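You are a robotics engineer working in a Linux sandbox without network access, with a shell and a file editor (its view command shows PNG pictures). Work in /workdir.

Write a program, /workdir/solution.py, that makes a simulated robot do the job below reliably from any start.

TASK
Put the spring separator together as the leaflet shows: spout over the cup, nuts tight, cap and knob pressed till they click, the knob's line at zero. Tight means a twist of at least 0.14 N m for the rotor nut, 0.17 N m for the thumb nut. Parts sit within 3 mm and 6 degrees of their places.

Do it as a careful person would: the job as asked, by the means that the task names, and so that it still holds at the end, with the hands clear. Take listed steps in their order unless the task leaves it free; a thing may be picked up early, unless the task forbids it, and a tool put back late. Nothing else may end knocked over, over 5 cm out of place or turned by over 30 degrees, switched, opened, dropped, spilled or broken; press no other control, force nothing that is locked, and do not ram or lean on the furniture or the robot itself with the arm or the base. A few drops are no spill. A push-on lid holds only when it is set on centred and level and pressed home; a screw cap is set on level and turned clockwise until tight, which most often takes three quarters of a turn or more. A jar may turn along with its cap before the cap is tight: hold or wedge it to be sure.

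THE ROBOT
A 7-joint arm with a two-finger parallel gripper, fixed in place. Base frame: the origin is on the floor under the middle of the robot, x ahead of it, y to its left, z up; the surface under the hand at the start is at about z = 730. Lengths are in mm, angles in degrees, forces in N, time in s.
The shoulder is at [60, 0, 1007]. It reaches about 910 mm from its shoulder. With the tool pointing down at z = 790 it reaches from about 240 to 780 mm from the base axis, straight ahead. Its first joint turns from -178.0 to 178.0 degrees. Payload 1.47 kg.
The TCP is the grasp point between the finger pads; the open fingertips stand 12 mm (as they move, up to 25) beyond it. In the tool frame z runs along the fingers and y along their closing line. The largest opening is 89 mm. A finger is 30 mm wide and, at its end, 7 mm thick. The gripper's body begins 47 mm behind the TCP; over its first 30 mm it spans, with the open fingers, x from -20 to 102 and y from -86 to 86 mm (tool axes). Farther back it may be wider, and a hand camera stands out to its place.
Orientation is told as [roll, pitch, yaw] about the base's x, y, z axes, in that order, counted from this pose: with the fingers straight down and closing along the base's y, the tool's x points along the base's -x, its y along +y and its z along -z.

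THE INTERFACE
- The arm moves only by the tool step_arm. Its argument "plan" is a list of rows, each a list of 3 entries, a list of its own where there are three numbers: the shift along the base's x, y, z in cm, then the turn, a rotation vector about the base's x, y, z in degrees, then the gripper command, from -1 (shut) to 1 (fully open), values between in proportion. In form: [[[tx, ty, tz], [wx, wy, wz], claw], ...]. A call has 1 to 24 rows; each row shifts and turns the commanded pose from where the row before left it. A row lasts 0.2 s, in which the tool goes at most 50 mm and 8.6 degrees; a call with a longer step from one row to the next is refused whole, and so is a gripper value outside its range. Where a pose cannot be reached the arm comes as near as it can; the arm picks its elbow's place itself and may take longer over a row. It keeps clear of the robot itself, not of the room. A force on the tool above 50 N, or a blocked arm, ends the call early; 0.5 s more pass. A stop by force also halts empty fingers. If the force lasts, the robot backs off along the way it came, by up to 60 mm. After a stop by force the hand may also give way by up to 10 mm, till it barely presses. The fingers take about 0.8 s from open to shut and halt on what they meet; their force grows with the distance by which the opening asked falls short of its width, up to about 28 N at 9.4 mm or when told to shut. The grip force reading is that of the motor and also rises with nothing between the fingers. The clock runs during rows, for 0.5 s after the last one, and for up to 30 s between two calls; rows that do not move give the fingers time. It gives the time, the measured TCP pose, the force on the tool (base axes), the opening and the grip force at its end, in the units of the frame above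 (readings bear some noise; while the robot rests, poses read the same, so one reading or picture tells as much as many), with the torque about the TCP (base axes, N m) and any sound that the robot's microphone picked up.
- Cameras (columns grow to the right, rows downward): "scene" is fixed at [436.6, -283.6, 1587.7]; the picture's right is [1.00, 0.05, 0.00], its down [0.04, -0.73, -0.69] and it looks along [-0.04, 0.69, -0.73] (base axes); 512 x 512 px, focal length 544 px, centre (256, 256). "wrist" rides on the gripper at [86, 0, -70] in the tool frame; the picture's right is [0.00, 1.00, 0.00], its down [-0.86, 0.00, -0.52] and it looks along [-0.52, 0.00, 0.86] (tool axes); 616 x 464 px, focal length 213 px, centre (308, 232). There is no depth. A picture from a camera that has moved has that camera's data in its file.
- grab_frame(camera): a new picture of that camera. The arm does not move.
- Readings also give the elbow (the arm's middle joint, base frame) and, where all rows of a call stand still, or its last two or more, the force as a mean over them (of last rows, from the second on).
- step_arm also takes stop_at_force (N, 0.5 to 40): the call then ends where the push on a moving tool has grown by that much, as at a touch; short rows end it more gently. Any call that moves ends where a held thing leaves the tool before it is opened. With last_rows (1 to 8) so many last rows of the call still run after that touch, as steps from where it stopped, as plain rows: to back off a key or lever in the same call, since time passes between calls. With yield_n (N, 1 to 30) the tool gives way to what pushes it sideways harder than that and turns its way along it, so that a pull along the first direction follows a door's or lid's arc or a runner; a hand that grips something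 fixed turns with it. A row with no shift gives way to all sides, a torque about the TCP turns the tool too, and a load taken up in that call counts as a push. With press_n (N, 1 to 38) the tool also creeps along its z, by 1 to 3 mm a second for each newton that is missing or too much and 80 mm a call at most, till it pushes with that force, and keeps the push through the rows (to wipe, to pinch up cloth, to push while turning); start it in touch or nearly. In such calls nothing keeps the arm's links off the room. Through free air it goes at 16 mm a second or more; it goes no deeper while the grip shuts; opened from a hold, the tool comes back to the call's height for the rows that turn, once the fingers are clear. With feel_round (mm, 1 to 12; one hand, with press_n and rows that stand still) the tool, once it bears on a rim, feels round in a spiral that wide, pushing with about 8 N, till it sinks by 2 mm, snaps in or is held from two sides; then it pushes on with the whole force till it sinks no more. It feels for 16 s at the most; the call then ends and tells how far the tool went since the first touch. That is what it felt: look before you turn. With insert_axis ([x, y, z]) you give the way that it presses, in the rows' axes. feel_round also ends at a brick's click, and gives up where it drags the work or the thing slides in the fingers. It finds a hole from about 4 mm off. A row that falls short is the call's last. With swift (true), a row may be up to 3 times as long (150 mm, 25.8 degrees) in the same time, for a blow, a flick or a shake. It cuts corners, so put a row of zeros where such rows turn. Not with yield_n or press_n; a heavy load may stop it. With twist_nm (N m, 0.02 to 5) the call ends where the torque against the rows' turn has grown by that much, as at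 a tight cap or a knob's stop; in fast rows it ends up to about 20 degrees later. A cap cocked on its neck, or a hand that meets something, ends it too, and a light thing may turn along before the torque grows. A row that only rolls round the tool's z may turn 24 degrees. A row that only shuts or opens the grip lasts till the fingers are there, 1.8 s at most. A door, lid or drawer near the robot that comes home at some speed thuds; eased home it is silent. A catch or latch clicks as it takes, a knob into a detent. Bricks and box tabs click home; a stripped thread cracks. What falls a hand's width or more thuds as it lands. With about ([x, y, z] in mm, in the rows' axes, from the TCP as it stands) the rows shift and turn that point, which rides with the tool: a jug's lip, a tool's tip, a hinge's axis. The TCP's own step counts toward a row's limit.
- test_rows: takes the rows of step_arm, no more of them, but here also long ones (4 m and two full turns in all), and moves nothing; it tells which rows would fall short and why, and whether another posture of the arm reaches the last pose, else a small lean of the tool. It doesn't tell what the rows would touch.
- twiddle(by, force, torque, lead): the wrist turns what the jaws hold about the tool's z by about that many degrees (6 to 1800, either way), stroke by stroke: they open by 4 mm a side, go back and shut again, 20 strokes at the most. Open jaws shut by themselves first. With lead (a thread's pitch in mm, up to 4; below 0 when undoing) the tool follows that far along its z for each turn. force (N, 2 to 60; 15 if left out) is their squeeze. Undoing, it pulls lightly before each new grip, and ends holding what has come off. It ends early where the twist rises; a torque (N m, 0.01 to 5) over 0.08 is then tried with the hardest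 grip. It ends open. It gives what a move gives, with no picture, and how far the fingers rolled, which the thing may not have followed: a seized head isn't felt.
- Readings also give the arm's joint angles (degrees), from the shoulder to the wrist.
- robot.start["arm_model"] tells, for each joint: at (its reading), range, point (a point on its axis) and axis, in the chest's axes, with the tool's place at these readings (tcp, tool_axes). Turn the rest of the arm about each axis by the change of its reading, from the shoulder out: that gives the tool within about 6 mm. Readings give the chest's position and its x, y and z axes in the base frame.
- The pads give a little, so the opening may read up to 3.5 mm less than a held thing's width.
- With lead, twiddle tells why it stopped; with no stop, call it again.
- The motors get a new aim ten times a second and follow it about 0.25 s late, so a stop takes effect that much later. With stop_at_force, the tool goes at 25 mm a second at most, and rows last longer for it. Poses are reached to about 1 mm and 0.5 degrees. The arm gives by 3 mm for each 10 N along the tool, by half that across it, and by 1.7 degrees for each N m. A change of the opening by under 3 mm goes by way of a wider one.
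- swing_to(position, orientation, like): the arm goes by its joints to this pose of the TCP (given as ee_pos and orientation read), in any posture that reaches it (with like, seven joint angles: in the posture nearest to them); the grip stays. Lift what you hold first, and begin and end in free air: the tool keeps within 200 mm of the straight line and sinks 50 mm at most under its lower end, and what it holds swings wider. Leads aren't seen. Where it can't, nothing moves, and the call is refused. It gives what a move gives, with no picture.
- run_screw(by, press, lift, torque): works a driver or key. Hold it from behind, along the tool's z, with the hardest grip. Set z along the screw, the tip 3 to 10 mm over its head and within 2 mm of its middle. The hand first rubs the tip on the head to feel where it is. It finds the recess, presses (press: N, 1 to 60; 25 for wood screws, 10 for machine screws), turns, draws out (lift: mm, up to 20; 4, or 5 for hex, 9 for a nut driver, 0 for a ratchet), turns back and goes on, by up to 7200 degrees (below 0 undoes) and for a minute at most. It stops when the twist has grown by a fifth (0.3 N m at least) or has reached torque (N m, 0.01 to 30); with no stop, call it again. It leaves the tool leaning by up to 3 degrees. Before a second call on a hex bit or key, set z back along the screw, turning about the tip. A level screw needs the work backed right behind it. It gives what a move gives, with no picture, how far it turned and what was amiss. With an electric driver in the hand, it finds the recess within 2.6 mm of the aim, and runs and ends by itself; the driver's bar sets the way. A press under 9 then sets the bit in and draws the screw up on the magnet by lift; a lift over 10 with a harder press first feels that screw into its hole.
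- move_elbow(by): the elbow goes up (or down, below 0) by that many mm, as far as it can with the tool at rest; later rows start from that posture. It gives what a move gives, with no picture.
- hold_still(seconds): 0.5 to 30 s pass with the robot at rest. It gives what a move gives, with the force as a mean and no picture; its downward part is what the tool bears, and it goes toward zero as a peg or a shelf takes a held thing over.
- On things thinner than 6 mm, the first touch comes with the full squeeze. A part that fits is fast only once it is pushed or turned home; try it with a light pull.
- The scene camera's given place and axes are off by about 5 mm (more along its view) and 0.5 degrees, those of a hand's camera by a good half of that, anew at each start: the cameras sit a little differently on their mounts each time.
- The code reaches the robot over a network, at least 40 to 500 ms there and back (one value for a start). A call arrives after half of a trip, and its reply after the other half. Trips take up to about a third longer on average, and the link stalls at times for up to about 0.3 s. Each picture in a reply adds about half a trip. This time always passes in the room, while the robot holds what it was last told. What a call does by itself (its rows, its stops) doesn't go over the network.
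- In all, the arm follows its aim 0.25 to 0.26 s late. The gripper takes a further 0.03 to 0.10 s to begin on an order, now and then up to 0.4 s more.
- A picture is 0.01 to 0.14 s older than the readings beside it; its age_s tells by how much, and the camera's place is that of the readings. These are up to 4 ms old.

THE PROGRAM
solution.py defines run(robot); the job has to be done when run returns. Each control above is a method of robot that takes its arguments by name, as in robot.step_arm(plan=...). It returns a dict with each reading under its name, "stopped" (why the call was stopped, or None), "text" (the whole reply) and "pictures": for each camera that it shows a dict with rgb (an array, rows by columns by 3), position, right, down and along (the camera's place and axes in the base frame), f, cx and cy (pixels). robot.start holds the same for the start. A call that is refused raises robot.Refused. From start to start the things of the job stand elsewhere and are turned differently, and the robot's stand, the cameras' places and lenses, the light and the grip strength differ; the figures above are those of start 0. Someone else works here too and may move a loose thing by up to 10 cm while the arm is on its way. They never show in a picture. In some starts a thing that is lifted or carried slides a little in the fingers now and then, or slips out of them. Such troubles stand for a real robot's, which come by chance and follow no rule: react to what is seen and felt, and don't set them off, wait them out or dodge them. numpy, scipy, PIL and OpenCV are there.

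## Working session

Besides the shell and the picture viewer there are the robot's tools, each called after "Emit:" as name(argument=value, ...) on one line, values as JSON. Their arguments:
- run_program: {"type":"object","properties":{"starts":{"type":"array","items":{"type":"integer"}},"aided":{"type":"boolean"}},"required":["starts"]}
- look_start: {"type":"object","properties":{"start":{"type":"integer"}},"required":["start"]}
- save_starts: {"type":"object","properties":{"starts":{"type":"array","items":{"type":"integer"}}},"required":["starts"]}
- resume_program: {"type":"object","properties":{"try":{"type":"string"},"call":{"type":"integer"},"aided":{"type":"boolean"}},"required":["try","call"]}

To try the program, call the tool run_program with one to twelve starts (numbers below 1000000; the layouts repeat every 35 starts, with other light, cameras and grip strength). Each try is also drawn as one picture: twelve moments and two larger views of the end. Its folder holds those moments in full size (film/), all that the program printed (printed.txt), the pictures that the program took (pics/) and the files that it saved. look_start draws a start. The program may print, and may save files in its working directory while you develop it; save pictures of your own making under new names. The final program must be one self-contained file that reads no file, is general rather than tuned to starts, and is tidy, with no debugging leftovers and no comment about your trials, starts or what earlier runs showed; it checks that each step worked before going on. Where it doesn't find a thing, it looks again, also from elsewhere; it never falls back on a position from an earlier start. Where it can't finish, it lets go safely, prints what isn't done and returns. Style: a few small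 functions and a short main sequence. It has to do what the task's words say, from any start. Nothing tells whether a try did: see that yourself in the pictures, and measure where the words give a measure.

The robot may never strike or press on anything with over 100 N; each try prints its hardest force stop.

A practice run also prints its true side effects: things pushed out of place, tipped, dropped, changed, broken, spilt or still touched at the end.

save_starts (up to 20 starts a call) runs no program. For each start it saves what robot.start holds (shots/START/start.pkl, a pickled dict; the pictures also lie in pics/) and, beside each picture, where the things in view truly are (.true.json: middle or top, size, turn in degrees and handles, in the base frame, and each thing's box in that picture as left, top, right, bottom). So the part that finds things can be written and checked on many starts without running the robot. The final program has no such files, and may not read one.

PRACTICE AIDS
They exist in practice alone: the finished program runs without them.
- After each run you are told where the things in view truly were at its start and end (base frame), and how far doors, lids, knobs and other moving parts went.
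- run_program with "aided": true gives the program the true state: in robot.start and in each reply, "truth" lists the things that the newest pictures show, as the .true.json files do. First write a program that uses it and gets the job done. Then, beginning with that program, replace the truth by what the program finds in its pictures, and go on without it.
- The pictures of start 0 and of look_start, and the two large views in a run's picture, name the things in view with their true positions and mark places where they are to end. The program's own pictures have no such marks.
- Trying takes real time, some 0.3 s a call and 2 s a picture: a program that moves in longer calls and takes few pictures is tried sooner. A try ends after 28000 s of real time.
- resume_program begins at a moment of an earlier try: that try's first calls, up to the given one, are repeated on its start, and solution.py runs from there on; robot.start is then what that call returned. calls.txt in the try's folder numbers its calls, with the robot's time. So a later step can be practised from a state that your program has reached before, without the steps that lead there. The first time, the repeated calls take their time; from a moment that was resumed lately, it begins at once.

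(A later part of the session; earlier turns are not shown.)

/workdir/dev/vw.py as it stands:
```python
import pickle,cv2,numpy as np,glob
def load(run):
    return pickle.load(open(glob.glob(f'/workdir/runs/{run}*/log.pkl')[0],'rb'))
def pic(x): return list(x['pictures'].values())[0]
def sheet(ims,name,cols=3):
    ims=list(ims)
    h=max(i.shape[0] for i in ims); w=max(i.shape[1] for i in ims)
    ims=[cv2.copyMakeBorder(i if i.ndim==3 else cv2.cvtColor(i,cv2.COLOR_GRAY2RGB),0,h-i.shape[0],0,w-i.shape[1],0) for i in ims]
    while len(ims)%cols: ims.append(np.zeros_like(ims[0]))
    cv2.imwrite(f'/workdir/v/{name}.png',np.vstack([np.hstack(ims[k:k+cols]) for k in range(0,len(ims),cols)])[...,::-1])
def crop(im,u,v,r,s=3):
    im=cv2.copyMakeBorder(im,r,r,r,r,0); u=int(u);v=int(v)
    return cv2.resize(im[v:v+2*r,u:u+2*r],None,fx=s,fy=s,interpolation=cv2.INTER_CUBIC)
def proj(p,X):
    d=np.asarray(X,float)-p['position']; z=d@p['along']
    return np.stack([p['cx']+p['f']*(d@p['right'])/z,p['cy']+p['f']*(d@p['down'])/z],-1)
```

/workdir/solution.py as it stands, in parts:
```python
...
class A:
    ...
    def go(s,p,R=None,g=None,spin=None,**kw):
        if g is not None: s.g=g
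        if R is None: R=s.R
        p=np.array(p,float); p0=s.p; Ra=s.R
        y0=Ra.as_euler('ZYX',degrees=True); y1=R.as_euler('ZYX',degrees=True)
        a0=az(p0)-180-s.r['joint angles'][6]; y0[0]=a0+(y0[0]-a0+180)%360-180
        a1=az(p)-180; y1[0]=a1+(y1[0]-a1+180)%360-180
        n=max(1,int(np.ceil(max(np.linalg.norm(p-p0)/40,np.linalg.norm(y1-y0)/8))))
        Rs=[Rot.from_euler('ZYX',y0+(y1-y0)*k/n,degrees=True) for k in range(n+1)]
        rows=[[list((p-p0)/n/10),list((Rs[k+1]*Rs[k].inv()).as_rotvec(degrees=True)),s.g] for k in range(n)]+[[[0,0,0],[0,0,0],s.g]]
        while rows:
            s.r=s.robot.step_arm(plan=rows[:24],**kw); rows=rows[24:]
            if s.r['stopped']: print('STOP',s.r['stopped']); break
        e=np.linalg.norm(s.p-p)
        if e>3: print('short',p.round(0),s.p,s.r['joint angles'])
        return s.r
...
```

View /workdir/v/a.png

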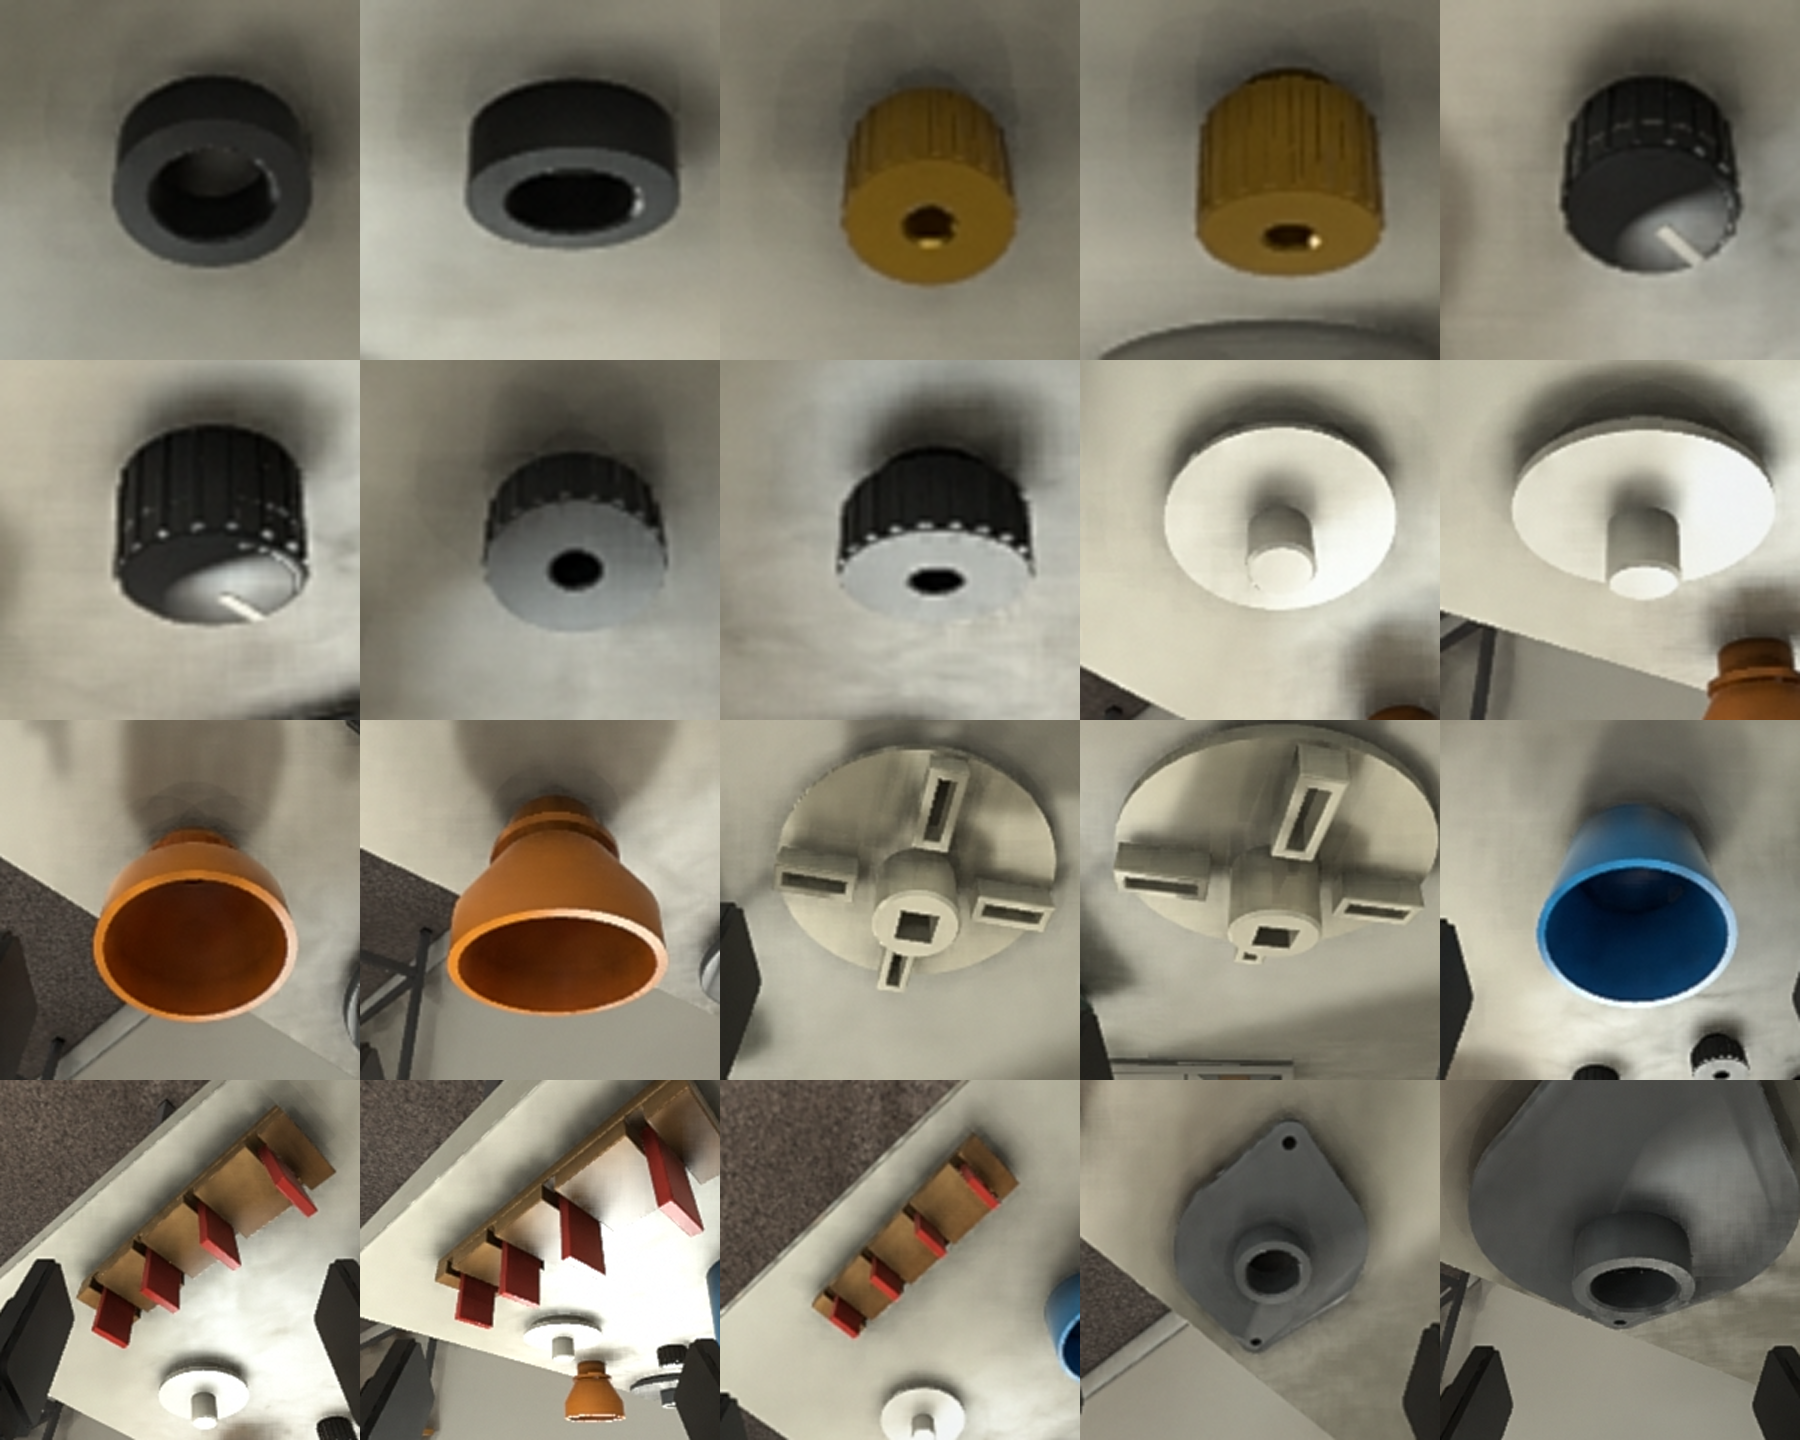

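View /workdir/v/b.png

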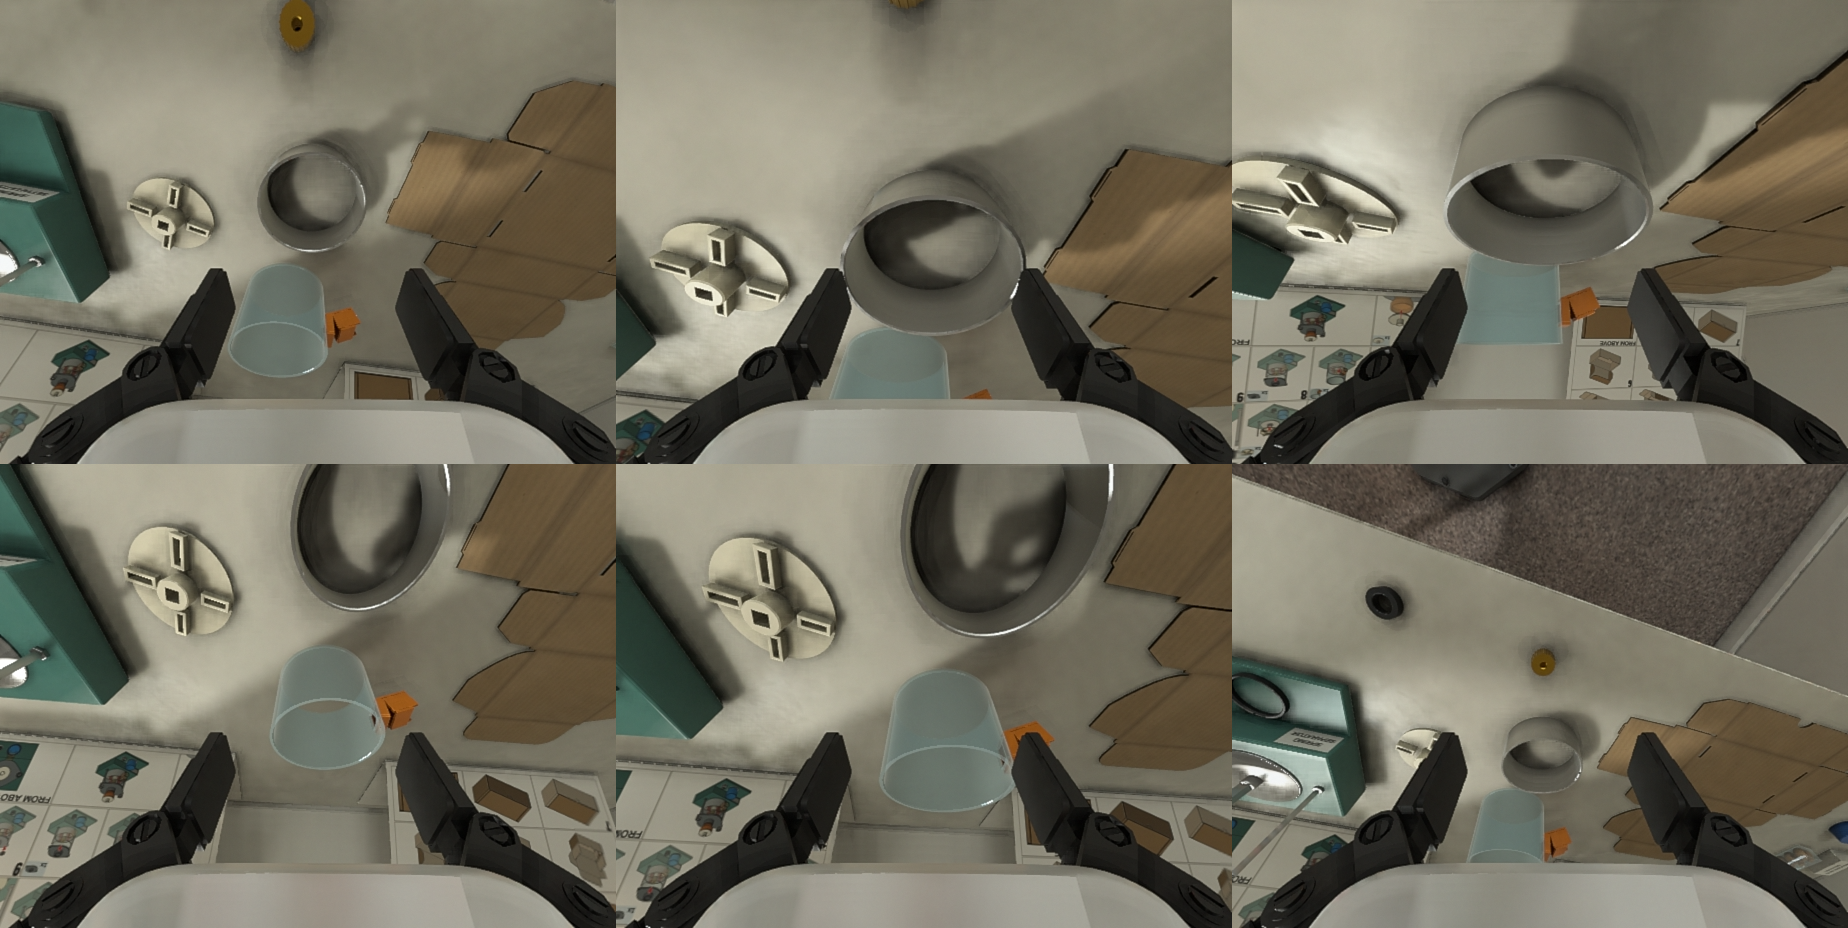

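```bash
cd /workdir; df -h . | tail -1; python3 -c "
import json,pickle,numpy as np
from scipy.spatial.transform import Rotation as Rot
D={}
for i in range(35):
    d=pickle.load(open(f'shots/{i}/start.pkl','rb'))
    t={}
    for c in ['scene','wrist']:
        for x in json.load(open(f'shots/{i}/pics/000_{c}.true.json'))['things']:
            t[(x['name'],tuple(x['centre']))]=x
    for k,x in t.items(): D.setdefault(k[0],[]).append((np.hypot(k[1][0]-60,k[1][1]),*x['size']))
    w=d['pictures']['wrist']
    R=Rot.from_euler('xyz',d['orientation'],degrees=True).as_matrix()@np.diag([-1,1,-1.])
    if i<6: print(R.T@(w['position']-d['ee_pos']),R.T@w['along'],R.T@w['right'])
for k,v in D.items():
    v=np.array(v); print(k,np.percentile(v[:,0],[0,10,50,90,100]).round(),(v[:,0]>700).mean().round(2),v[:,1:].min(0),v[:,1:].max(0))
m=d['arm_model']; print(m)
"
cd dev; python3 -c "
from vw import *
ims=[cv2.imread(f'../shots/{i}/pics/000_scene.png')[...,::-1] for i in range(6,35)]
sheet([cv2.resize(i,(300,300),interpolation=cv2.INTER_AREA) for i in ims],'a',6)"
```

```text
/dev/vda        252G  1.5G   80G   2% /
[ 86.2   0.4 -69.7] [-0.5169 -0.001   0.8561] [-6.e-04  1.e+00  8.e-04]
[ 86.2  -0.5 -70. ] [-5.174e-01  2.000e-04  8.557e-01] [4.e-04 1.e+00 0.e+00]
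[ 86.3   0.2 -70. ] [-5.182e-01  3.000e-04  8.553e-01] [1.1e-03 1.0e+00 5.0e-04]
[ 86.2   0.3 -70.1] [-5.156e-01  5.000e-04  8.568e-01] [-5.e-04  1.e+00 -8.e-04]
[ 86.8   0.4 -70. ] [-0.5174  0.0013  0.8557] [ 1.1e-03  1.0e+00 -8.0e-04]
[ 85.7   0.  -70.1] [-0.5168 -0.0012  0.8561] [-2.0e-04  1.0e+00  1.2e-03]
spacer ring [347. 412. 456. 574. 670.] 0.0 [27. 27. 10.] [27. 27. 10.]
rotor [353. 389. 569. 652. 786.] 0.06 [88. 88. 26.] [88. 88. 26.]
rotor paddle [309. 348. 406. 494. 553.] 0.0 [18.  4. 28.] [18.  4. 28.]
liner ring [548. 609. 652. 726. 816.] 0.23 [100. 100.  40.] [100. 100.  40.]
catch cup [366. 393. 464. 566. 620.] 0.0 [53. 53. 40.] [53. 53. 40.]
separator drum [584. 726. 776. 826. 842.] 0.94 [108. 151.  88.] [108. 151.  88.]
drum lid [616. 644. 724. 815. 832.] 0.66 [156. 112.  29.] [156. 112.  29.]
hopper [351. 392. 623. 706. 742.] 0.14 [56. 56. 52.] [56. 56. 52.]
rotor nut [369. 446. 522. 613. 679.] 0.0 [23. 23. 22.] [23. 23. 22.]
thumb nut [393. 495. 577. 669. 763.] 0.04 [24. 24. 16.] [24. 24. 16.]
hopper cap [342. 409. 500. 598. 613.] 0.0 [57. 57. 24.] [57. 57. 24.]
speed knob [319. 415. 528. 624. 700.] 0.03 [25. 25. 17.] [25. 25. 17.]
{'at': [91.11, 9.32, 0.79, 101.89, -0.15, 68.78, -88.06], 'range': [[-175.0, 175.0], [-116.0, 118.0], [-175.0, 175.0], [-3.0, 181.0], [-175.0, 175.0], [-95.0, 178.0], [-175.0, 175.0]], 'point': [[60.0, 0.0, 0.0], [60.0, 0.0, 0.0], [59.1, 47.5, 289.1], [57.4, 99.2, 280.6], [45.8, 446.4, 228.9], [45.8, 446.4, 228.9], [43.2, 522.3, 131.9]], 'axis': [[0.0, 0.0, 1.0], [-0.9998, -0.0194, 0.0], [-0.0031, 0.1619, 0.9868], [-0.9995, -0.033, 0.0022], [-0.0315, 0.9317, -0.3619], [-0.9994, -0.0339, -0.0001], [0.0001, 0.0, -1.0]], 'slides': [False, False, False, False, False, False, False], 'tcp': [43.3, 522.3, -17.9], 'tool_axes': [[-1.0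, 0.0, -0.0001], [0.0, 1.0, 0.0], [0.0001, 0.0, -1.0]]}
```

View /workdir/v/a.png

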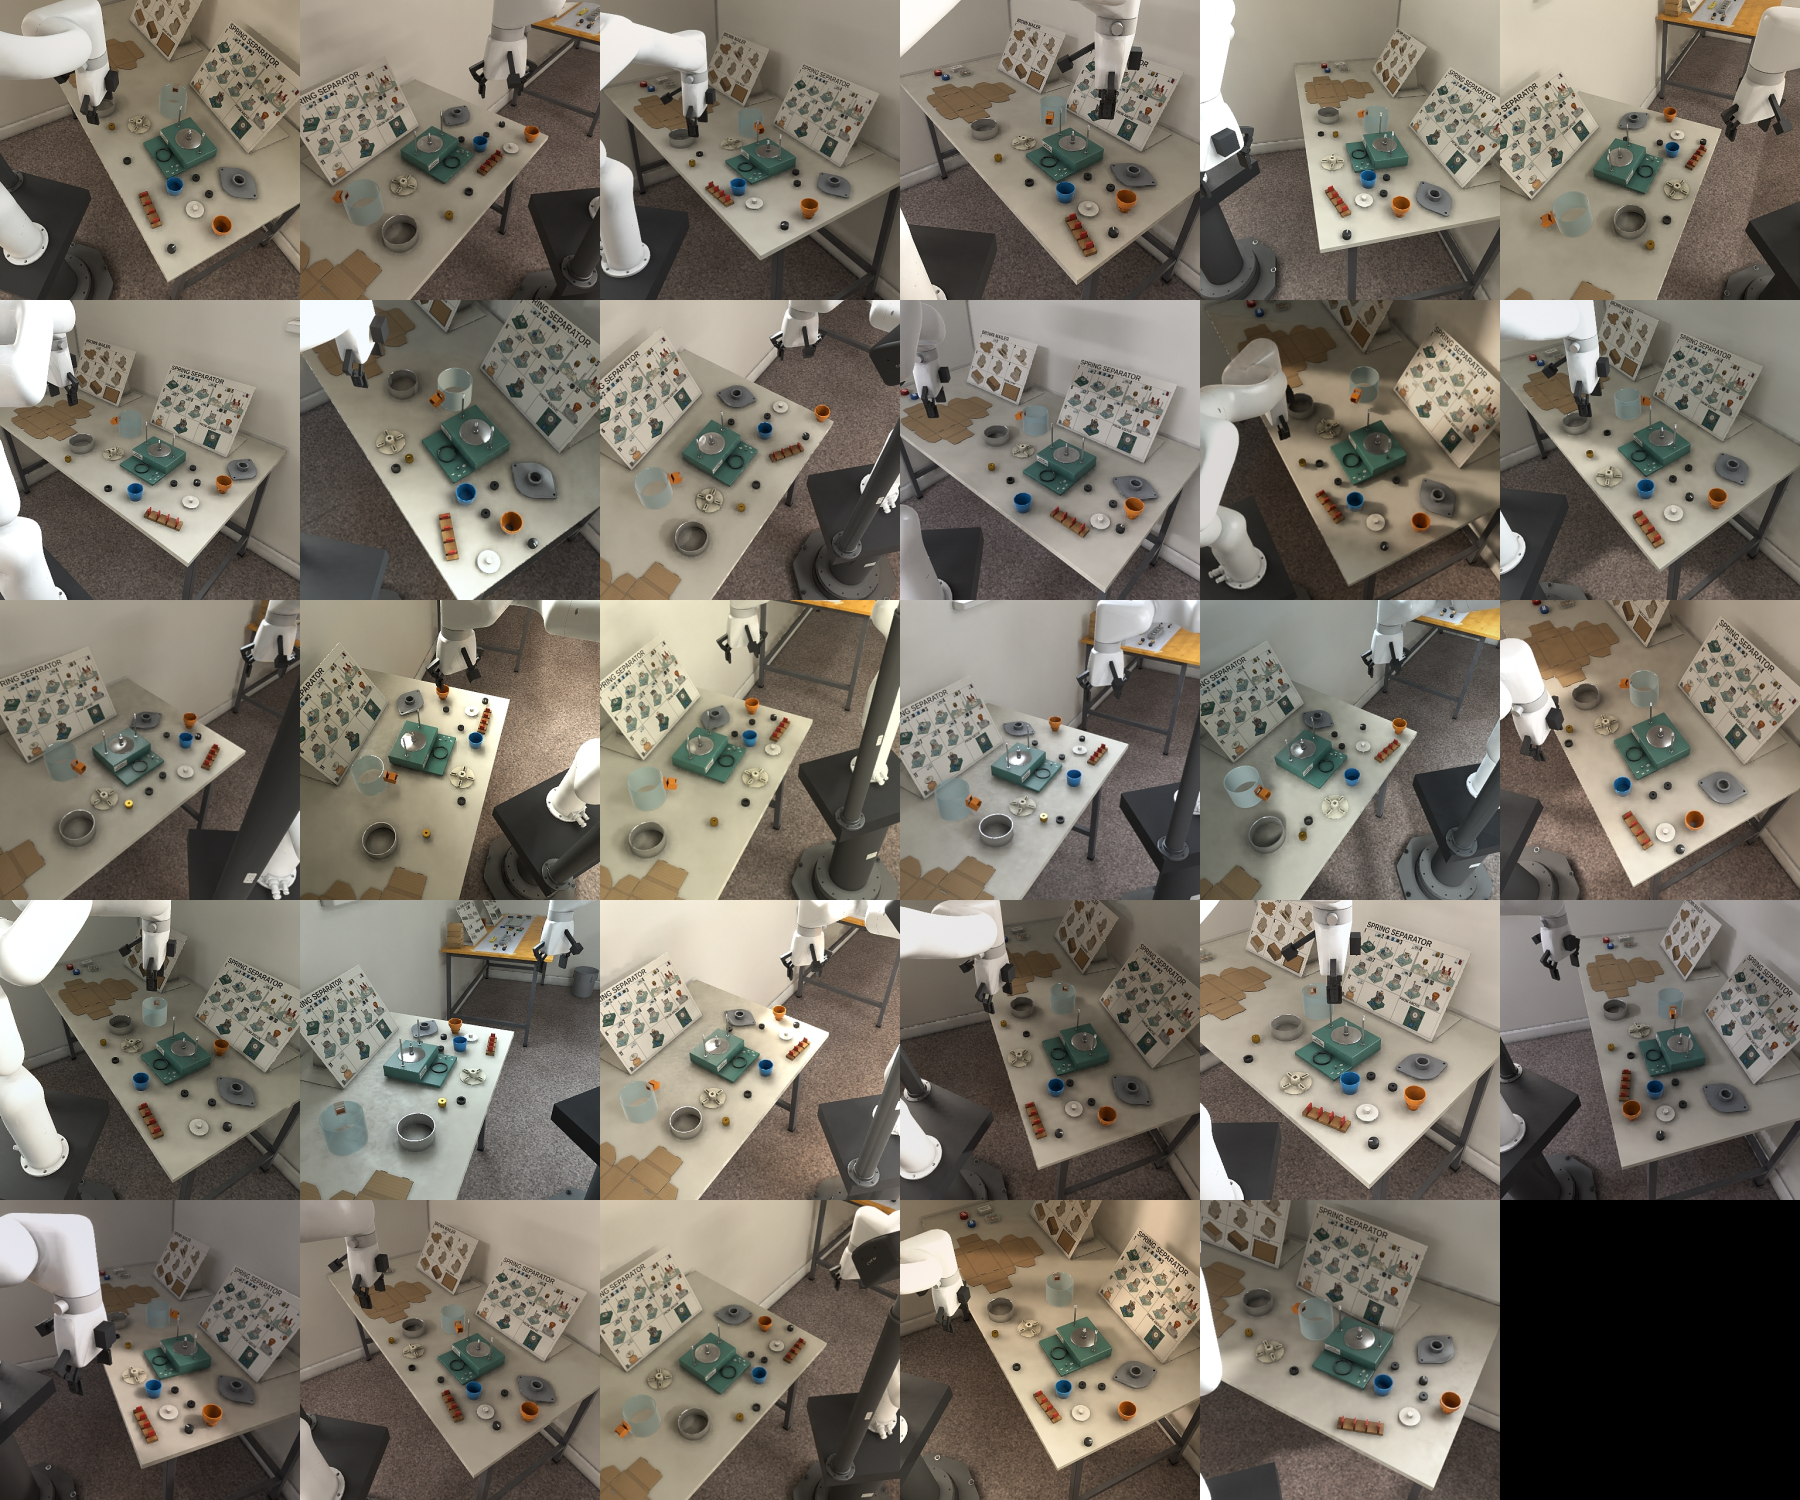

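```bash
cd /workdir
cat > dev/core0.py <<'E'
import numpy as np, pickle
from scipy.spatial.transform import Rotation as Rot
UP=np.array([0,0,1.]); FLIP=np.diag([-1.,1,-1])
def unit(a): return np.array([np.cos(np.radians(a)),np.sin(np.radians(a)),0])
def pose(p=(0,0,0),R=np.eye(3)):
    T=np.eye(4); T[:3,:3]=R; T[:3,3]=p; return T
def rot(axis,a): return Rot.from_rotvec(np.asarray(axis,float)*a,degrees=True).as_matrix()
def tool(p,heading,pitch=0): return pose(p,rot(UP,heading+180)@FLIP@rot([0,1,0],pitch))
def az(p): return np.degrees(np.arctan2(p[1],p[0]-60))
class Kin:
    def __init__(s,start):
        m=start['arm_model']; s.at=np.array(m['at']); s.rng=np.array(m['range'])
        C=pose(start['chest position'],np.array(start['chest axes']).T)
        s.pt=np.array(m['point'])@C[:3,:3].T+C[:3,3]; s.ax=np.array(m['axis'])@C[:3,:3].T
        s.ax/=np.linalg.norm(s.ax,axis=1)[:,None]
        s.T0=C@pose(m['tcp'],np.array(m['tool_axes']).T)
    def fk(s,q):
        T=np.eye(4); ax=[];pt=[]
        Rs=Rot.from_rotvec(s.ax*(q-s.at)[:,None],degrees=True).as_matrix()
        for a,p,R in zip(s.ax,s.pt,Rs):
            ax.append(T[:3,:3]@a); pt.append(T[:3,:3]@p+T[:3,3]); T=T@pose(p-R@p,R)
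        return T@s.T0,np.array(ax),np.array(pt)
    def ik(s,T,q=None):
        if q is None:
            a=az(T[:3,3]); h=np.degrees(np.arctan2(T[1,0],T[0,0]))
            q=np.array([a,25,0,95,0,65,(a-h+180)%360-180.])
        q=np.array(q,float); free=[0,1,3,4,5,6]
        for _ in range(60):
            F,ax,pt=s.fk(q)
            e=np.r_[T[:3,3]-F[:3,3],200*Rot.from_matrix(T[:3,:3]@F[:3,:3].T).as_rotvec()]
            if np.linalg.norm(e)<.2: return q
            J=np.c_[np.cross(ax,F[:3,3]-pt),200*ax].T[:,free]
            d=np.degrees(np.linalg.solve(J.T@J+100*np.eye(6),J.T@e))
            q[free]+=d*min(1,20/abs(d).max())
        return None
class A:
    def __init__(s,robot):
        s.robot=robot; s.r=robot.start; s.g=1.0; s.log=[]; s.kin=Kin(robot.start)
    @property
    def T(s): return pose(s.r['ee_pos'],Rot.from_euler('xyz',s.r['orientation'],degrees=True).as_matrix()@FLIP)
    def err(s,T): return (s.T[:3,3]-T[:3,3]).round(1),Rot.from_matrix(s.T[:3,:3]@T[:3,:3].T).as_rotvec(degrees=True).round(2)
    def go(s,T,g=None,still=2,step=30,**kw):
        if g is not None: s.g=g
        d=T[:3,3]-s.T[:3,3]; w=Rot.from_matrix(T[:3,:3]@s.T[:3,:3].T).as_rotvec(degrees=True)
        n=max(1,int(np.ceil(max(np.linalg.norm(d)/step,np.linalg.norm(w)/8))))
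        rows=[[list(d/n/10),list(w/n),s.g]]*n+[[[0,0,0],[0,0,0],s.g]]*still
        while rows:
            s.r=s.robot.step_arm(plan=rows[:24],**kw); rows=rows[24:]
            if s.r['stopped']: print('STOP',s.r['stopped']); break
        return s.r
    def swing(s,T):
        q=s.kin.ik(T)
        s.r=s.robot.swing_to(position=list(T[:3,3]),orientation=list(Rot.from_matrix(T[:3,:3]@FLIP).as_euler('xyz',degrees=True)),like=list(q))
        print('swing',q.round(),s.r['joint angles'],*s.err(T),s.r['time_s'],s.r['stopped'])
    def hold(s,t=.5): s.r=s.robot.hold_still(seconds=t); return s.r
    def shot(s,tag='',cam='wrist'):
        r=dict(s.robot.grab_frame(camera=cam)); r['tag']=tag; r['state']=s.r; s.log.append(r); return r
    def save(s): pickle.dump(s.log,open('log.pkl','wb'))
E
cat > dev/explore3.py <<'E'
def run(robot):
    m=A(robot)
    cam=robot.start['pictures']['scene']
    P=cam['position']+cam['along']*480+cam['down']*60
    for h in (3,93,-87):
        m.swing(tool(P,h)); m.hold(1)
        for g in (1,-.3,-1):
            m.go(m.T,g=g,still=5); m.shot(f'hand{h} {g}','scene')
    for g in (-1,-.8,-.6,-.4,-.2,0,.2,.4,.6,.8,1):
        m.go(m.T,g=g,still=5); m.shot(f'grip {g}'); print(g,m.r['finger_gap'],m.r['grasp_force'])
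    u=unit(45); v=unit(135); B=np.array([390,526,0.])
    m.swing(tool(B+UP*960,55))
    def vis(T,tag):
        m.go(T); e=m.err(T); t=m.r['time_s']; m.hold(); e2=m.err(T); m.hold(); print(tag,*e,*e2,*m.err(T),m.r['joint angles'],t); m.shot(tag)
    for h in (45,90,135,180,135,45,0,-45,-90):
        vis(tool(B+UP*915,h),'base')
    m.swing(tool(B+UP*960,45))
    vis(tool(B+UP*940-u*80,45,30),'base')
    vis(tool(B+UP*900-u*110,45,30),'base')
    vis(tool(B+UP*900,45),'base')
    vis(tool(B+UP*850,45),'spindle')
    vis(tool(B+UP*850,85),'spindle')
    vis(tool(B+UP*850,5),'spindle')
    vis(tool(B+UP*900,45),'base')
    vis(tool(B+UP*900-u*60,45),'base')
    vis(tool(B+UP*810-u*80,45),'spindle')
    K=B-u*95-v*50
    vis(tool(K+UP*810,45),'knob')
    vis(tool(K+UP*775,0),'knob')
    vis(tool(K+UP*775-u*15,-45),'knob')
    vis(tool(K+UP*780-u*25+v*30,-45,25),'knob')
    vis(tool(K+UP*800,-45),'knob')
    vis(tool(K+UP*780,-100),'knob')
    vis(tool(K+UP*900,-100),'base')
    vis(tool(K+UP*900,0),'base')
    for p,pit in (([170,700,880],20),([175,730,880],35),([185,790,850],45),([170,700,880],20)):
        vis(tool(p,81,pit),'drum')
    m.swing(tool([600,350,950],33,10))
    for p,pit in (([640,365,850],15),([655,375,790],15),([610,350,790],30)):
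        vis(tool(p,33,pit),'lid')
    for d in (780,800,820,840,860,880):
        for pit in (20,30,40,50,60):
            T=tool(np.array([60,0,800])+unit(33)*d,33,pit); q=m.kin.ik(T)
            r=robot.test_rows(plan=[[list((T[:3,3]-m.T[:3,3])/10),list(Rot.from_matrix(T[:3,:3]@m.T[:3,:3].T).as_rotvec(degrees=True)),1]])
            print(d,pit,None if q is None else q.round(),r['text'][:110].replace('\n',' '))
    m.save()
    print('.'*6000)
E
cat dev/core0.py dev/explore3.py > solution.py
```

```text
(no output)
```

Emit:
run_program(starts=[0])

```text
start 0: the program ran to its end; ended at 219 s after 211 calls; force stops 2, the hardest at 53 N; side effects: none; picture: runs/006_start0/film.png
truly, at the start (base frame, mm): spacer ring middle [138.0, 445.0, 735.0], turned -168.0 degrees; rotor middle [237.0, 615.0, 743.0], turned -148.0 degrees; rotor paddle middle [323.0, 230.0, 749.0], turned 50.0 degrees; rotor paddle middle [347.0, 209.0, 749.0], turned 50.0 degrees; rotor paddle middle [372.0, 188.0, 749.0], turned 50.0 degrees; rotor paddle middle [396.0, 168.0, 749.0], turned 50.0 degrees; liner ring middle [92.0, 677.0, 750.0], turned 150.0 degrees; catch cup middle [393.0, 306.0, 750.0], turned 94.0 degrees; separator drum middle [188.0, 799.0, 774.0], turned -128.0 degrees; drum lid middle [661.0, 378.0, 744.0], turned 177.0 degrees; hopper middle [584.0, 257.0, 756.0], turned -43.0 degrees; rotor nut middle [31.0, 562.0, 741.0], turned -153.0 degrees; thumb nut middle [487.0, 368.0, 738.0], turned 100.0 degrees; thumb nut middle [507.0, 425.0, 738.0], turned 177.0 degrees; hopper cap middle [483.0, 217.0, 742.0], turned 30.0 degrees; speed knob middle [529.0, 318.0, 738.0], turned -46.0 degrees
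truly, at the end (base frame, mm): rotor paddle middle [323.0, 230.0, 749.0], turned 50.0 degrees; rotor paddle middle [347.0, 209.0, 749.0], turned 50.0 degrees; rotor paddle middle [372.0, 188.0, 749.0], turned 50.0 degrees; rotor paddle middle [396.0, 168.0, 749.0], turned 50.0 degrees; liner ring middle [92.0, 677.0, 750.0], turned 150.0 degrees; catch cup middle [393.0, 306.0, 750.0], turned 94.0 degrees; separator drum middle [188.0, 799.0, 774.0], turned -128.0 degrees; drum lid middle [661.0, 378.0, 744.0], turned 177.0 degrees; hopper middle [584.0, 257.0, 756.0], turned -43.0 degrees; thumb nut middle [487.0, 368.0, 738.0], turned 100.0 degrees; thumb nut middle [507.0, 425.0, 738.0], turned 177.0 degrees; hopper cap middle [483.0, 217.0, 742.0], turned 30.0 degrees; speed knob middle [529.0, 318.0, 738.0], turned -46.0 degrees; separator base middle [379.0, 508.0, 808.0], turned -50.0 degrees; paddle rest middle [360.0, 199.0, 736.0], turned -40.0 degrees; separator leaflet middle [625.0, 724.0, 863.0], turned -47.0 degrees
truly, parts that move: brown mailer right inner wall turns from 90 (shut) to 0 (open) degrees: 0 at the start, 0 to 0 on the way, 0 at the end; brown mailer right lid wing turns from 90 (shut) to 0 (open) degrees: 0 at the start, 0 to 0 on the way, 0 at the end
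................................................................................................................................................................................................................................................................................................................................................................................................................................................................................................................................................................................................................................................................................................................................................................................................................................................................................................................................................................................................................................................................................................................................................................................................................................................................................................................................................................................................................................................................................................................................................................................................................................................................................................................................................................................................................................................................................................................................................................................................................................................................................................................................................................................................................................................................................................................................................................................................................................................................................................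...................................................................................................
```

```bash
cd /workdir; grep -v '^\.\.\.' runs/006*/printed.txt | cut -c1-230
```

```text
swing [  0. -17.   0.  96.   0. 101.  -3.] [0.7, -17.3, -0.1, 96.2, -0.2, 101.0, -2.5] [-0.4  0.4  0.2] [-0.19 -0.11 -0.  ] 2.9 None
swing [  0. -17.   0.  96.   0. 101. -93.] [3.4, -17.3, -2.3, 96.1, -0.7, 101.0, -91.8] [-0.1  0.2  0.4] [ 0.01 -0.1  -0.1 ] 14.2 None
swing [  0. -17.   0.  96.   0. 101.  87.] [-1.0, -17.1, 1.0, 95.9, 0.3, 101.3, 87.3] [-0.4  0.6  0.5] [-0.01  0.1  -0.2 ] 27.8 None
-1 0.0 22.9
-0.8 8.0 0.0
-0.6 17.9 0.0
-0.4 27.1 0.0
-0.2 36.0 0.0
0 45.0 0.0
0.2 52.7 0.2
0.4 61.9 0.0
0.6 70.8 0.1
0.8 80.2 0.0
1 88.8 0.1
swing [58. 31.  0. 76.  0. 73.  3.] [56.7, 30.4, 1.5, 76.6, -0.7, 72.8, 3.3] [ 0.8 -1.2 -0.2] [ 0.14  0.02 -0.1 ] 64.5 None
base [0.1 0.7 0.9] [-0.28 -0.    0.1 ] [-0.1  0.8  0.8] [-0.28 -0.    0.1 ] [-0.1  0.8  0.8] [-0.28 -0.    0.1 ] [57.9, 32.4, 0.1, 80.7, -0.2, 67.1, 13.0] 66.7
base [-0.4  0.4 -0.1] [-0.   0.1  0.1] [-0.5  0.4  0. ] [0.  0.1 0. ] [-0.5  0.4 -0.1] [0.  0.1 0. ] [51.7, 32.4, 8.4, 81.3, -4.8, 66.8, -29.3] 71.3
base [-0.7  0.1 -0.4] [-0.07 -0.07 -0.1 ] [-0.7  0.1 -0.4] [-0.07 -0.07 -0.1 ] [-0.7  0.1 -0.4] [-0.07 -0.07 -0.1 ] [45.8, 33.0, 16.5, 81.5, -9.8, 66.9, -71.3] 75.9
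base [ 1.  -0.2 -0.1] [-0.1  0.1  0. ] [ 1.  -0.2  0. ] [-0.1  0.1  0. ] [ 1.  -0.2  0. ] [-0.1  0.1  0. ] [41.1, 34.2, 22.9, 80.8, -13.6, 67.9, -114.4] 80.5
base [-0.5 -0.3  0.4] [0.07 0.21 0.2 ] [-0.5 -0.3  0.4] [0.07 0.21 0.2 ] [-0.5 -0.3  0.4] [0.07 0.21 0.2 ] [46.1, 33.0, 15.9, 81.3, -9.1, 67.1, -72.1] 85.0
base [-1.1 -0.2  0.4] [-0.28  0.14 -0.3 ] [-1.1 -0.2  0.3] [-0.28  0.14 -0.3 ] [-1.1 -0.2  0.3] [-0.28  0.14 -0.3 ] [56.7, 32.2, 1.8, 81.2, -1.1, 66.9, 13.9] 91.0
base [0.1 0.3 0.1] [-0.3 -0.   0.4] [0.1 0.3 0.1] [-0.3 -0.   0.4] [0.1 0.3 0.1] [-0.3 -0.   0.4] [63.4, 32.6, -7.3, 80.9, 4.1, 67.1, 55.2] 95.6
base [ 0.1 -0.2 -0.2] [-0.   -0.28 -0.2 ] [ 0.2 -0.2 -0.1] [-0.   -0.28 -0.1 ] [ 0.2 -0.2 -0.1] [-0.   -0.28 -0.1 ] [68.6, 32.7, -14.4, 81.6, 8.1, 66.6, 98.4] 100.2
base [0.8 0.5 0.2] [-0.1 -0.2 -0.1] [0.8 0.4 0.3] [-0.1 -0.2 -0.1] [0.8 0.4 0.2] [-0.1 -0.2 -0.1] [73.5, 33.9, -21.3, 80.9, 12.5, 67.6, 140.8] 104.8
swing [58. 31.  0. 76.  0. 73. 13.] [57.1, 30.7, 1.0, 76.3, -0.5, 73.1, 13.1] [0.  0.  0.1] [0.07 0.07 0.1 ] 110.4 None
base [ 0.3 -0.1 -0.3] [-0.12 -0.12 -0.1 ] [0.3 0.2 0.2] [-0.12 -0.12 -0.1 ] [0.3 0.1 0.1] [-0.12 -0.12 -0.1 ] [62.0, 1.0, -1.7, 131.8, -23.6, 19.7, 35.7] 112.2
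base [ 0.4 -0.2 -0.5] [ 0.2  -0.08 -0.05] [ 0.4 -0.1 -0.4] [ 0.2  -0.08 -0.15] [ 0.4 -0.1 -0.4] [ 0.2  -0.08 -0.15] [61.4, 0.9, -2.1, 139.2, -34.2, 12.7, 46.1] 116.0
base [-0.1  0.7 -0.7] [-0.28  0.14  0.  ] [-0.1  0.6 -0.6] [-0.28  0.14 -0.1 ] [-0.1  0.6 -0.7] [-0.28  0.14 -0.1 ] [55.9, 33.2, 2.7, 82.3, -1.7, 64.9, 14.0] 120.2
spindle [-7.5 11.7 33.2] [4.72 1.14 2.09] [-6.8 11.3 33.5] [4.72 1.15 2.29] [-6.8 11.3 33.5] [4.64 1.22 2.29] [55.5, 32.6, 3.1, 86.9, 2.2, 57.3, 9.5] 124.1
STOP stopped in row 3: the force on the tool passed its limit at 53 N (the readings are from after the stop); the commanded pose is now the measured one
spindle [ 7.  14.8 36.4] [  5.44   2.03 -26.24] [ 5.4 14.4 35.5] [  4.97   1.55 -26.17] [ 5.3 14.4 35.5] [  4.97   1.55 -26.17] [53.1, 33.5, 5.4, 85.4, 0.1, 57.1, -1.4] 127.8
STOP stopped in row 9: the force on the tool passed its limit at 51 N (the readings are from after the stop); the commanded pose is now the measured one
spindle [-27.4  20.8  28.8] [ 5.16 -0.09  5.93] [-27.9  21.1  28.9] [ 4.75 -0.07  5.33] [-27.9  21.1  28.9] [ 4.75 -0.07  5.33] [62.2, 31.7, -2.4, 89.2, 4.6, 55.2, 47.4] 132.4
base [ 0.6  1.9 -2.3] [-0.64 -0.21  0.  ] [ 0.7  1.9 -2.1] [-0.64 -0.21  0.  ] [ 0.6  1.9 -2.1] [-0.64 -0.21  0.  ] [56.3, 33.7, 2.4, 81.7, -2.0, 65.1, 14.2] 136.8
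base [-0.1  0.1  0.4] [-0.14 -0.14 -0.1 ] [0.1 0.2 0.4] [-0.14 -0.14 -0.1 ] [0.1 0.2 0.4] [-0.14 -0.14 -0.1 ] [56.5, 21.3, 3.2, 100.5, -1.6, 58.4, 15.4] 140.8
spindle [-0.2 -0.2  0. ] [-0.07  0.21 -0.1 ] [-0.1 -0.1  0.1] [-0.07  0.21 -0.1 ] [-0.1 -0.1  0.1] [-0.07  0.21 -0.1 ] [56.3, 25.6, 3.7, 110.3, -2.0, 44.4, 16.2] 145.0
knob [ 0.4  0.  -0.7] [0.28 0.28 0.  ] [ 0.4  0.1 -0.5] [0.28 0.28 0.  ] [ 0.4  0.1 -0.5] [0.28 0.28 0.  ] [51.7, 21.5, 3.1, 116.9, -1.1, 41.5, 10.4] 148.7
knob [-4.5 -0.5 -0.9] [-0.1 -0.   0.4] [-4.5 -0.5 -0.9] [-0.1 -0.   0.4] [-4.5 -0.5 -0.9] [-0.1 -0.   0.4] [59.3, 25.4, -4.1, 118.0, 2.9, 36.9, 52.8] 153.3
knob [ 3.3 -0.2  0.4] [-0.07  0.07 -0.5 ] [ 3.3 -0.2  0.4] [-0.07  0.07 -0.5 ] [ 3.3 -0.2  0.4] [-0.07  0.07 -0.5 ] [69.0, 24.4, -14.4, 120.3, 10.0, 36.4, 93.2] 157.9
knob [0.9 0.3 0.5] [-0.28 -0.15  0.06] [0.7 0.3 0.4] [-0.21 -0.08  0.16] [0.7 0.3 0.4] [-0.28 -0.15  0.16] [90.3, 31.0, -25.0, 112.6, -14.0, 49.7, 122.3] 162.6
knob [1.  0.  0.2] [-0.07  0.07  0.  ] [1.  0.1 0.3] [-0.07  0.07  0.  ] [1.  0.1 0.3] [-0.07  0.07  0.  ] [69.3, 23.4, -15.2, 116.7, 9.1, 41.1, 93.4] 166.8
knob [2.7 5.  7.3] [ 0.78 -1.35  0.39] [2.7 5.  7.3] [ 0.78 -1.35  0.39] [2.7 5.  7.3] [ 0.78 -1.35  0.39] [78.4, 26.5, -24.1, 117.0, 15.9, 38.2, 143.8] 171.5
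base [-2.7 -6.3 -6.9] [-0.99  1.29 -0.31] [-2.8 -6.2 -7.1] [-0.99  1.29 -0.31] [-2.8 -6.2 -7.1] [-0.99  1.29 -0.31] [79.9, 15.0, -27.3, 112.4, 8.7, 56.1, 148.7] 175.7
base [-1.   1.7 -0.9] [-0.2  0.3  0. ] [-1.   1.7 -0.9] [-0.2  0.3  0. ] [-1.   1.7 -0.9] [-0.2  0.3  0. ] [70.3, 14.0, -16.5, 111.6, 4.9, 55.4, 51.5] 181.7
drum [ 0.1 -0.5  0.9] [0.16 0.36 0.24] [ 0.2 -0.7  0.8] [0.16 0.36 0.24] [ 0.2 -0.7  0.8] [0.16 0.36 0.24] [77.5, 38.0, 4.5, 84.7, -3.6, 37.3, 1.9] 187.4
drum [-0.3  0.2 -1.4] [-0.09  0.1  -0.14] [-0.4  0.2 -1.3] [-0.09  0.1  -0.14] [-0.3  0.2 -1.3] [-0.09  0.1  -0.14] [78.3, 39.1, 3.0, 91.5, -5.5, 14.7, 4.1] 191.3
drum [-0.4  0.5  0.3] [ 0.15 -0.31 -0.08] [-0.4  0.4  0.6] [ 0.15 -0.31 -0.08] [-0.4  0.4  0.5] [ 0.15 -0.31 -0.08] [79.8, 52.8, 0.9, 79.2, -6.4, 2.9, 5.3] 195.2
drum [-0.4 -1.2  0. ] [ 0.21  0.06 -0.17] [-0.3 -1.1  0. ] [ 0.21  0.06 -0.17] [-0.3 -1.1  0. ] [ 0.21  0.06 -0.17] [77.2, 37.9, 5.0, 85.1, -4.8, 36.9, 3.1] 199.4
swing [33. 27.  0. 86.  0. 57. -0.] [32.0, 27.1, 0.9, 86.1, 0.0, 56.8, -0.2] [-0.2 -0.9  0.1] [0.33 0.21 0.07] 203.5 None
lid [0.9 0.6 1.1] [-0.43 -0.04  0.1 ] [0.8 0.5 1. ] [-0.43 -0.04  0.1 ] [0.8 0.5 1. ] [-0.43 -0.04  0.1 ] [31.7, 38.8, 0.7, 86.2, -0.9, 40.2, -0.3] 205.3
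lid [-0.9  0.1 -0.6] [ 0.   -0.36  0.05] [-0.9  0.1 -0.3] [ 0.   -0.36  0.05] [-0.9  0.1 -0.4] [ 0.   -0.36  0.05] [31.6, 47.4, 0.9, 82.4, -1.0, 35.0, -0.2] 209.3
lid [0.2 0.5 0.1] [ 0.09  0.18 -0.3 ] [0.3 0.6 0.2] [ 0.09  0.18 -0.2 ] [0.3 0.6 0.2] [ 0.09  0.18 -0.2 ] [31.4, 35.9, 1.0, 111.6, -1.0, 2.6, 0.3] 213.1
780 20 [33. 63.  0. 55.  0. 43. -0.] every row is in reach
780 30 [33. 56.  0. 72.  0. 22. -0.] every row is in reach
780 40 [33. 55.  0. 81.  0.  4. -0.] every row is in reach
780 50 [ 33.  56.   0.  86.  -0. -13.   0.] every row is in reach
780 60 [ 33.  60.   0.  88.  -0. -28.   0.] every row is in reach
800 20 [33. 72.  0. 37.  0. 51. -0.] every row is in reach
800 30 [33. 61.  0. 62.  0. 26. -0.] every row is in reach
800 40 [33. 59.  0. 74.  0.  8. -0.] every row is in reach
800 50 [33. 60.  0. 79. -0. -9.  0.] every row is in reach
800 60 [ 33.  64.   0.  81.  -0. -24.   0.] every row is in reach
820 20 None would fall short: row 1 (row 1: the arm is stretched; short by 13.0 mm and 1.0 degrees; no clear posture reach
820 30 [33. 68.  0. 50.  0. 32. -0.] every row is in reach
820 40 [33. 64.  0. 65.  0. 12. -0.] every row is in reach
820 50 [33. 64.  0. 72.  0. -5. -0.] every row is in reach
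820 60 [ 33.  67.   0.  73.  -0. -20.   0.] every row is in reach
840 20 None would fall short: row 1 (row 1: the arm is stretched; short by 30.0 mm and 2.0 degrees; no clear posture reach
840 30 None every row is in reach
840 40 [33. 70.  0. 53.  0. 17. -0.] every row is in reach
840 50 [33. 69.  0. 62.  0. -1. -0.] every row is in reach
840 60 [ 33.  72.   0.  64.  -0. -16.   0.] every row is in reach
860 20 None would fall short: row 1 (row 1: the arm is stretched; short by 47.0 mm and 2.0 degrees; no clear posture reach
860 30 None would fall short: row 1 (row 1: the arm is stretched; short by 23.0 mm and 0.0 degrees; no clear posture reach
860 40 [33. 80.  0. 33.  0. 27. -0.] every row is in reach
860 50 [33. 75.  0. 50.  0.  5. -0.] every row is in reach
860 60 [ 33.  77.   0.  53.  -0. -10.   0.] every row is in reach
880 20 None would fall short: row 1 (row 1: the arm is stretched; short by 66.0 mm and 3.0 degrees; no clear posture reach
880 30 None would fall short: row 1 (row 1: the arm is stretched; short by 43.0 mm and 0.0 degrees; no clear posture reach
880 40 None would fall short: row 1 (row 1: the arm is stretched; short by 19.0 mm and 1.0 degrees; no clear posture reach
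880 50 None every row is in reach
880 60 [33. 87.  0. 34.  0. -1. -0.] every row is in reach
```

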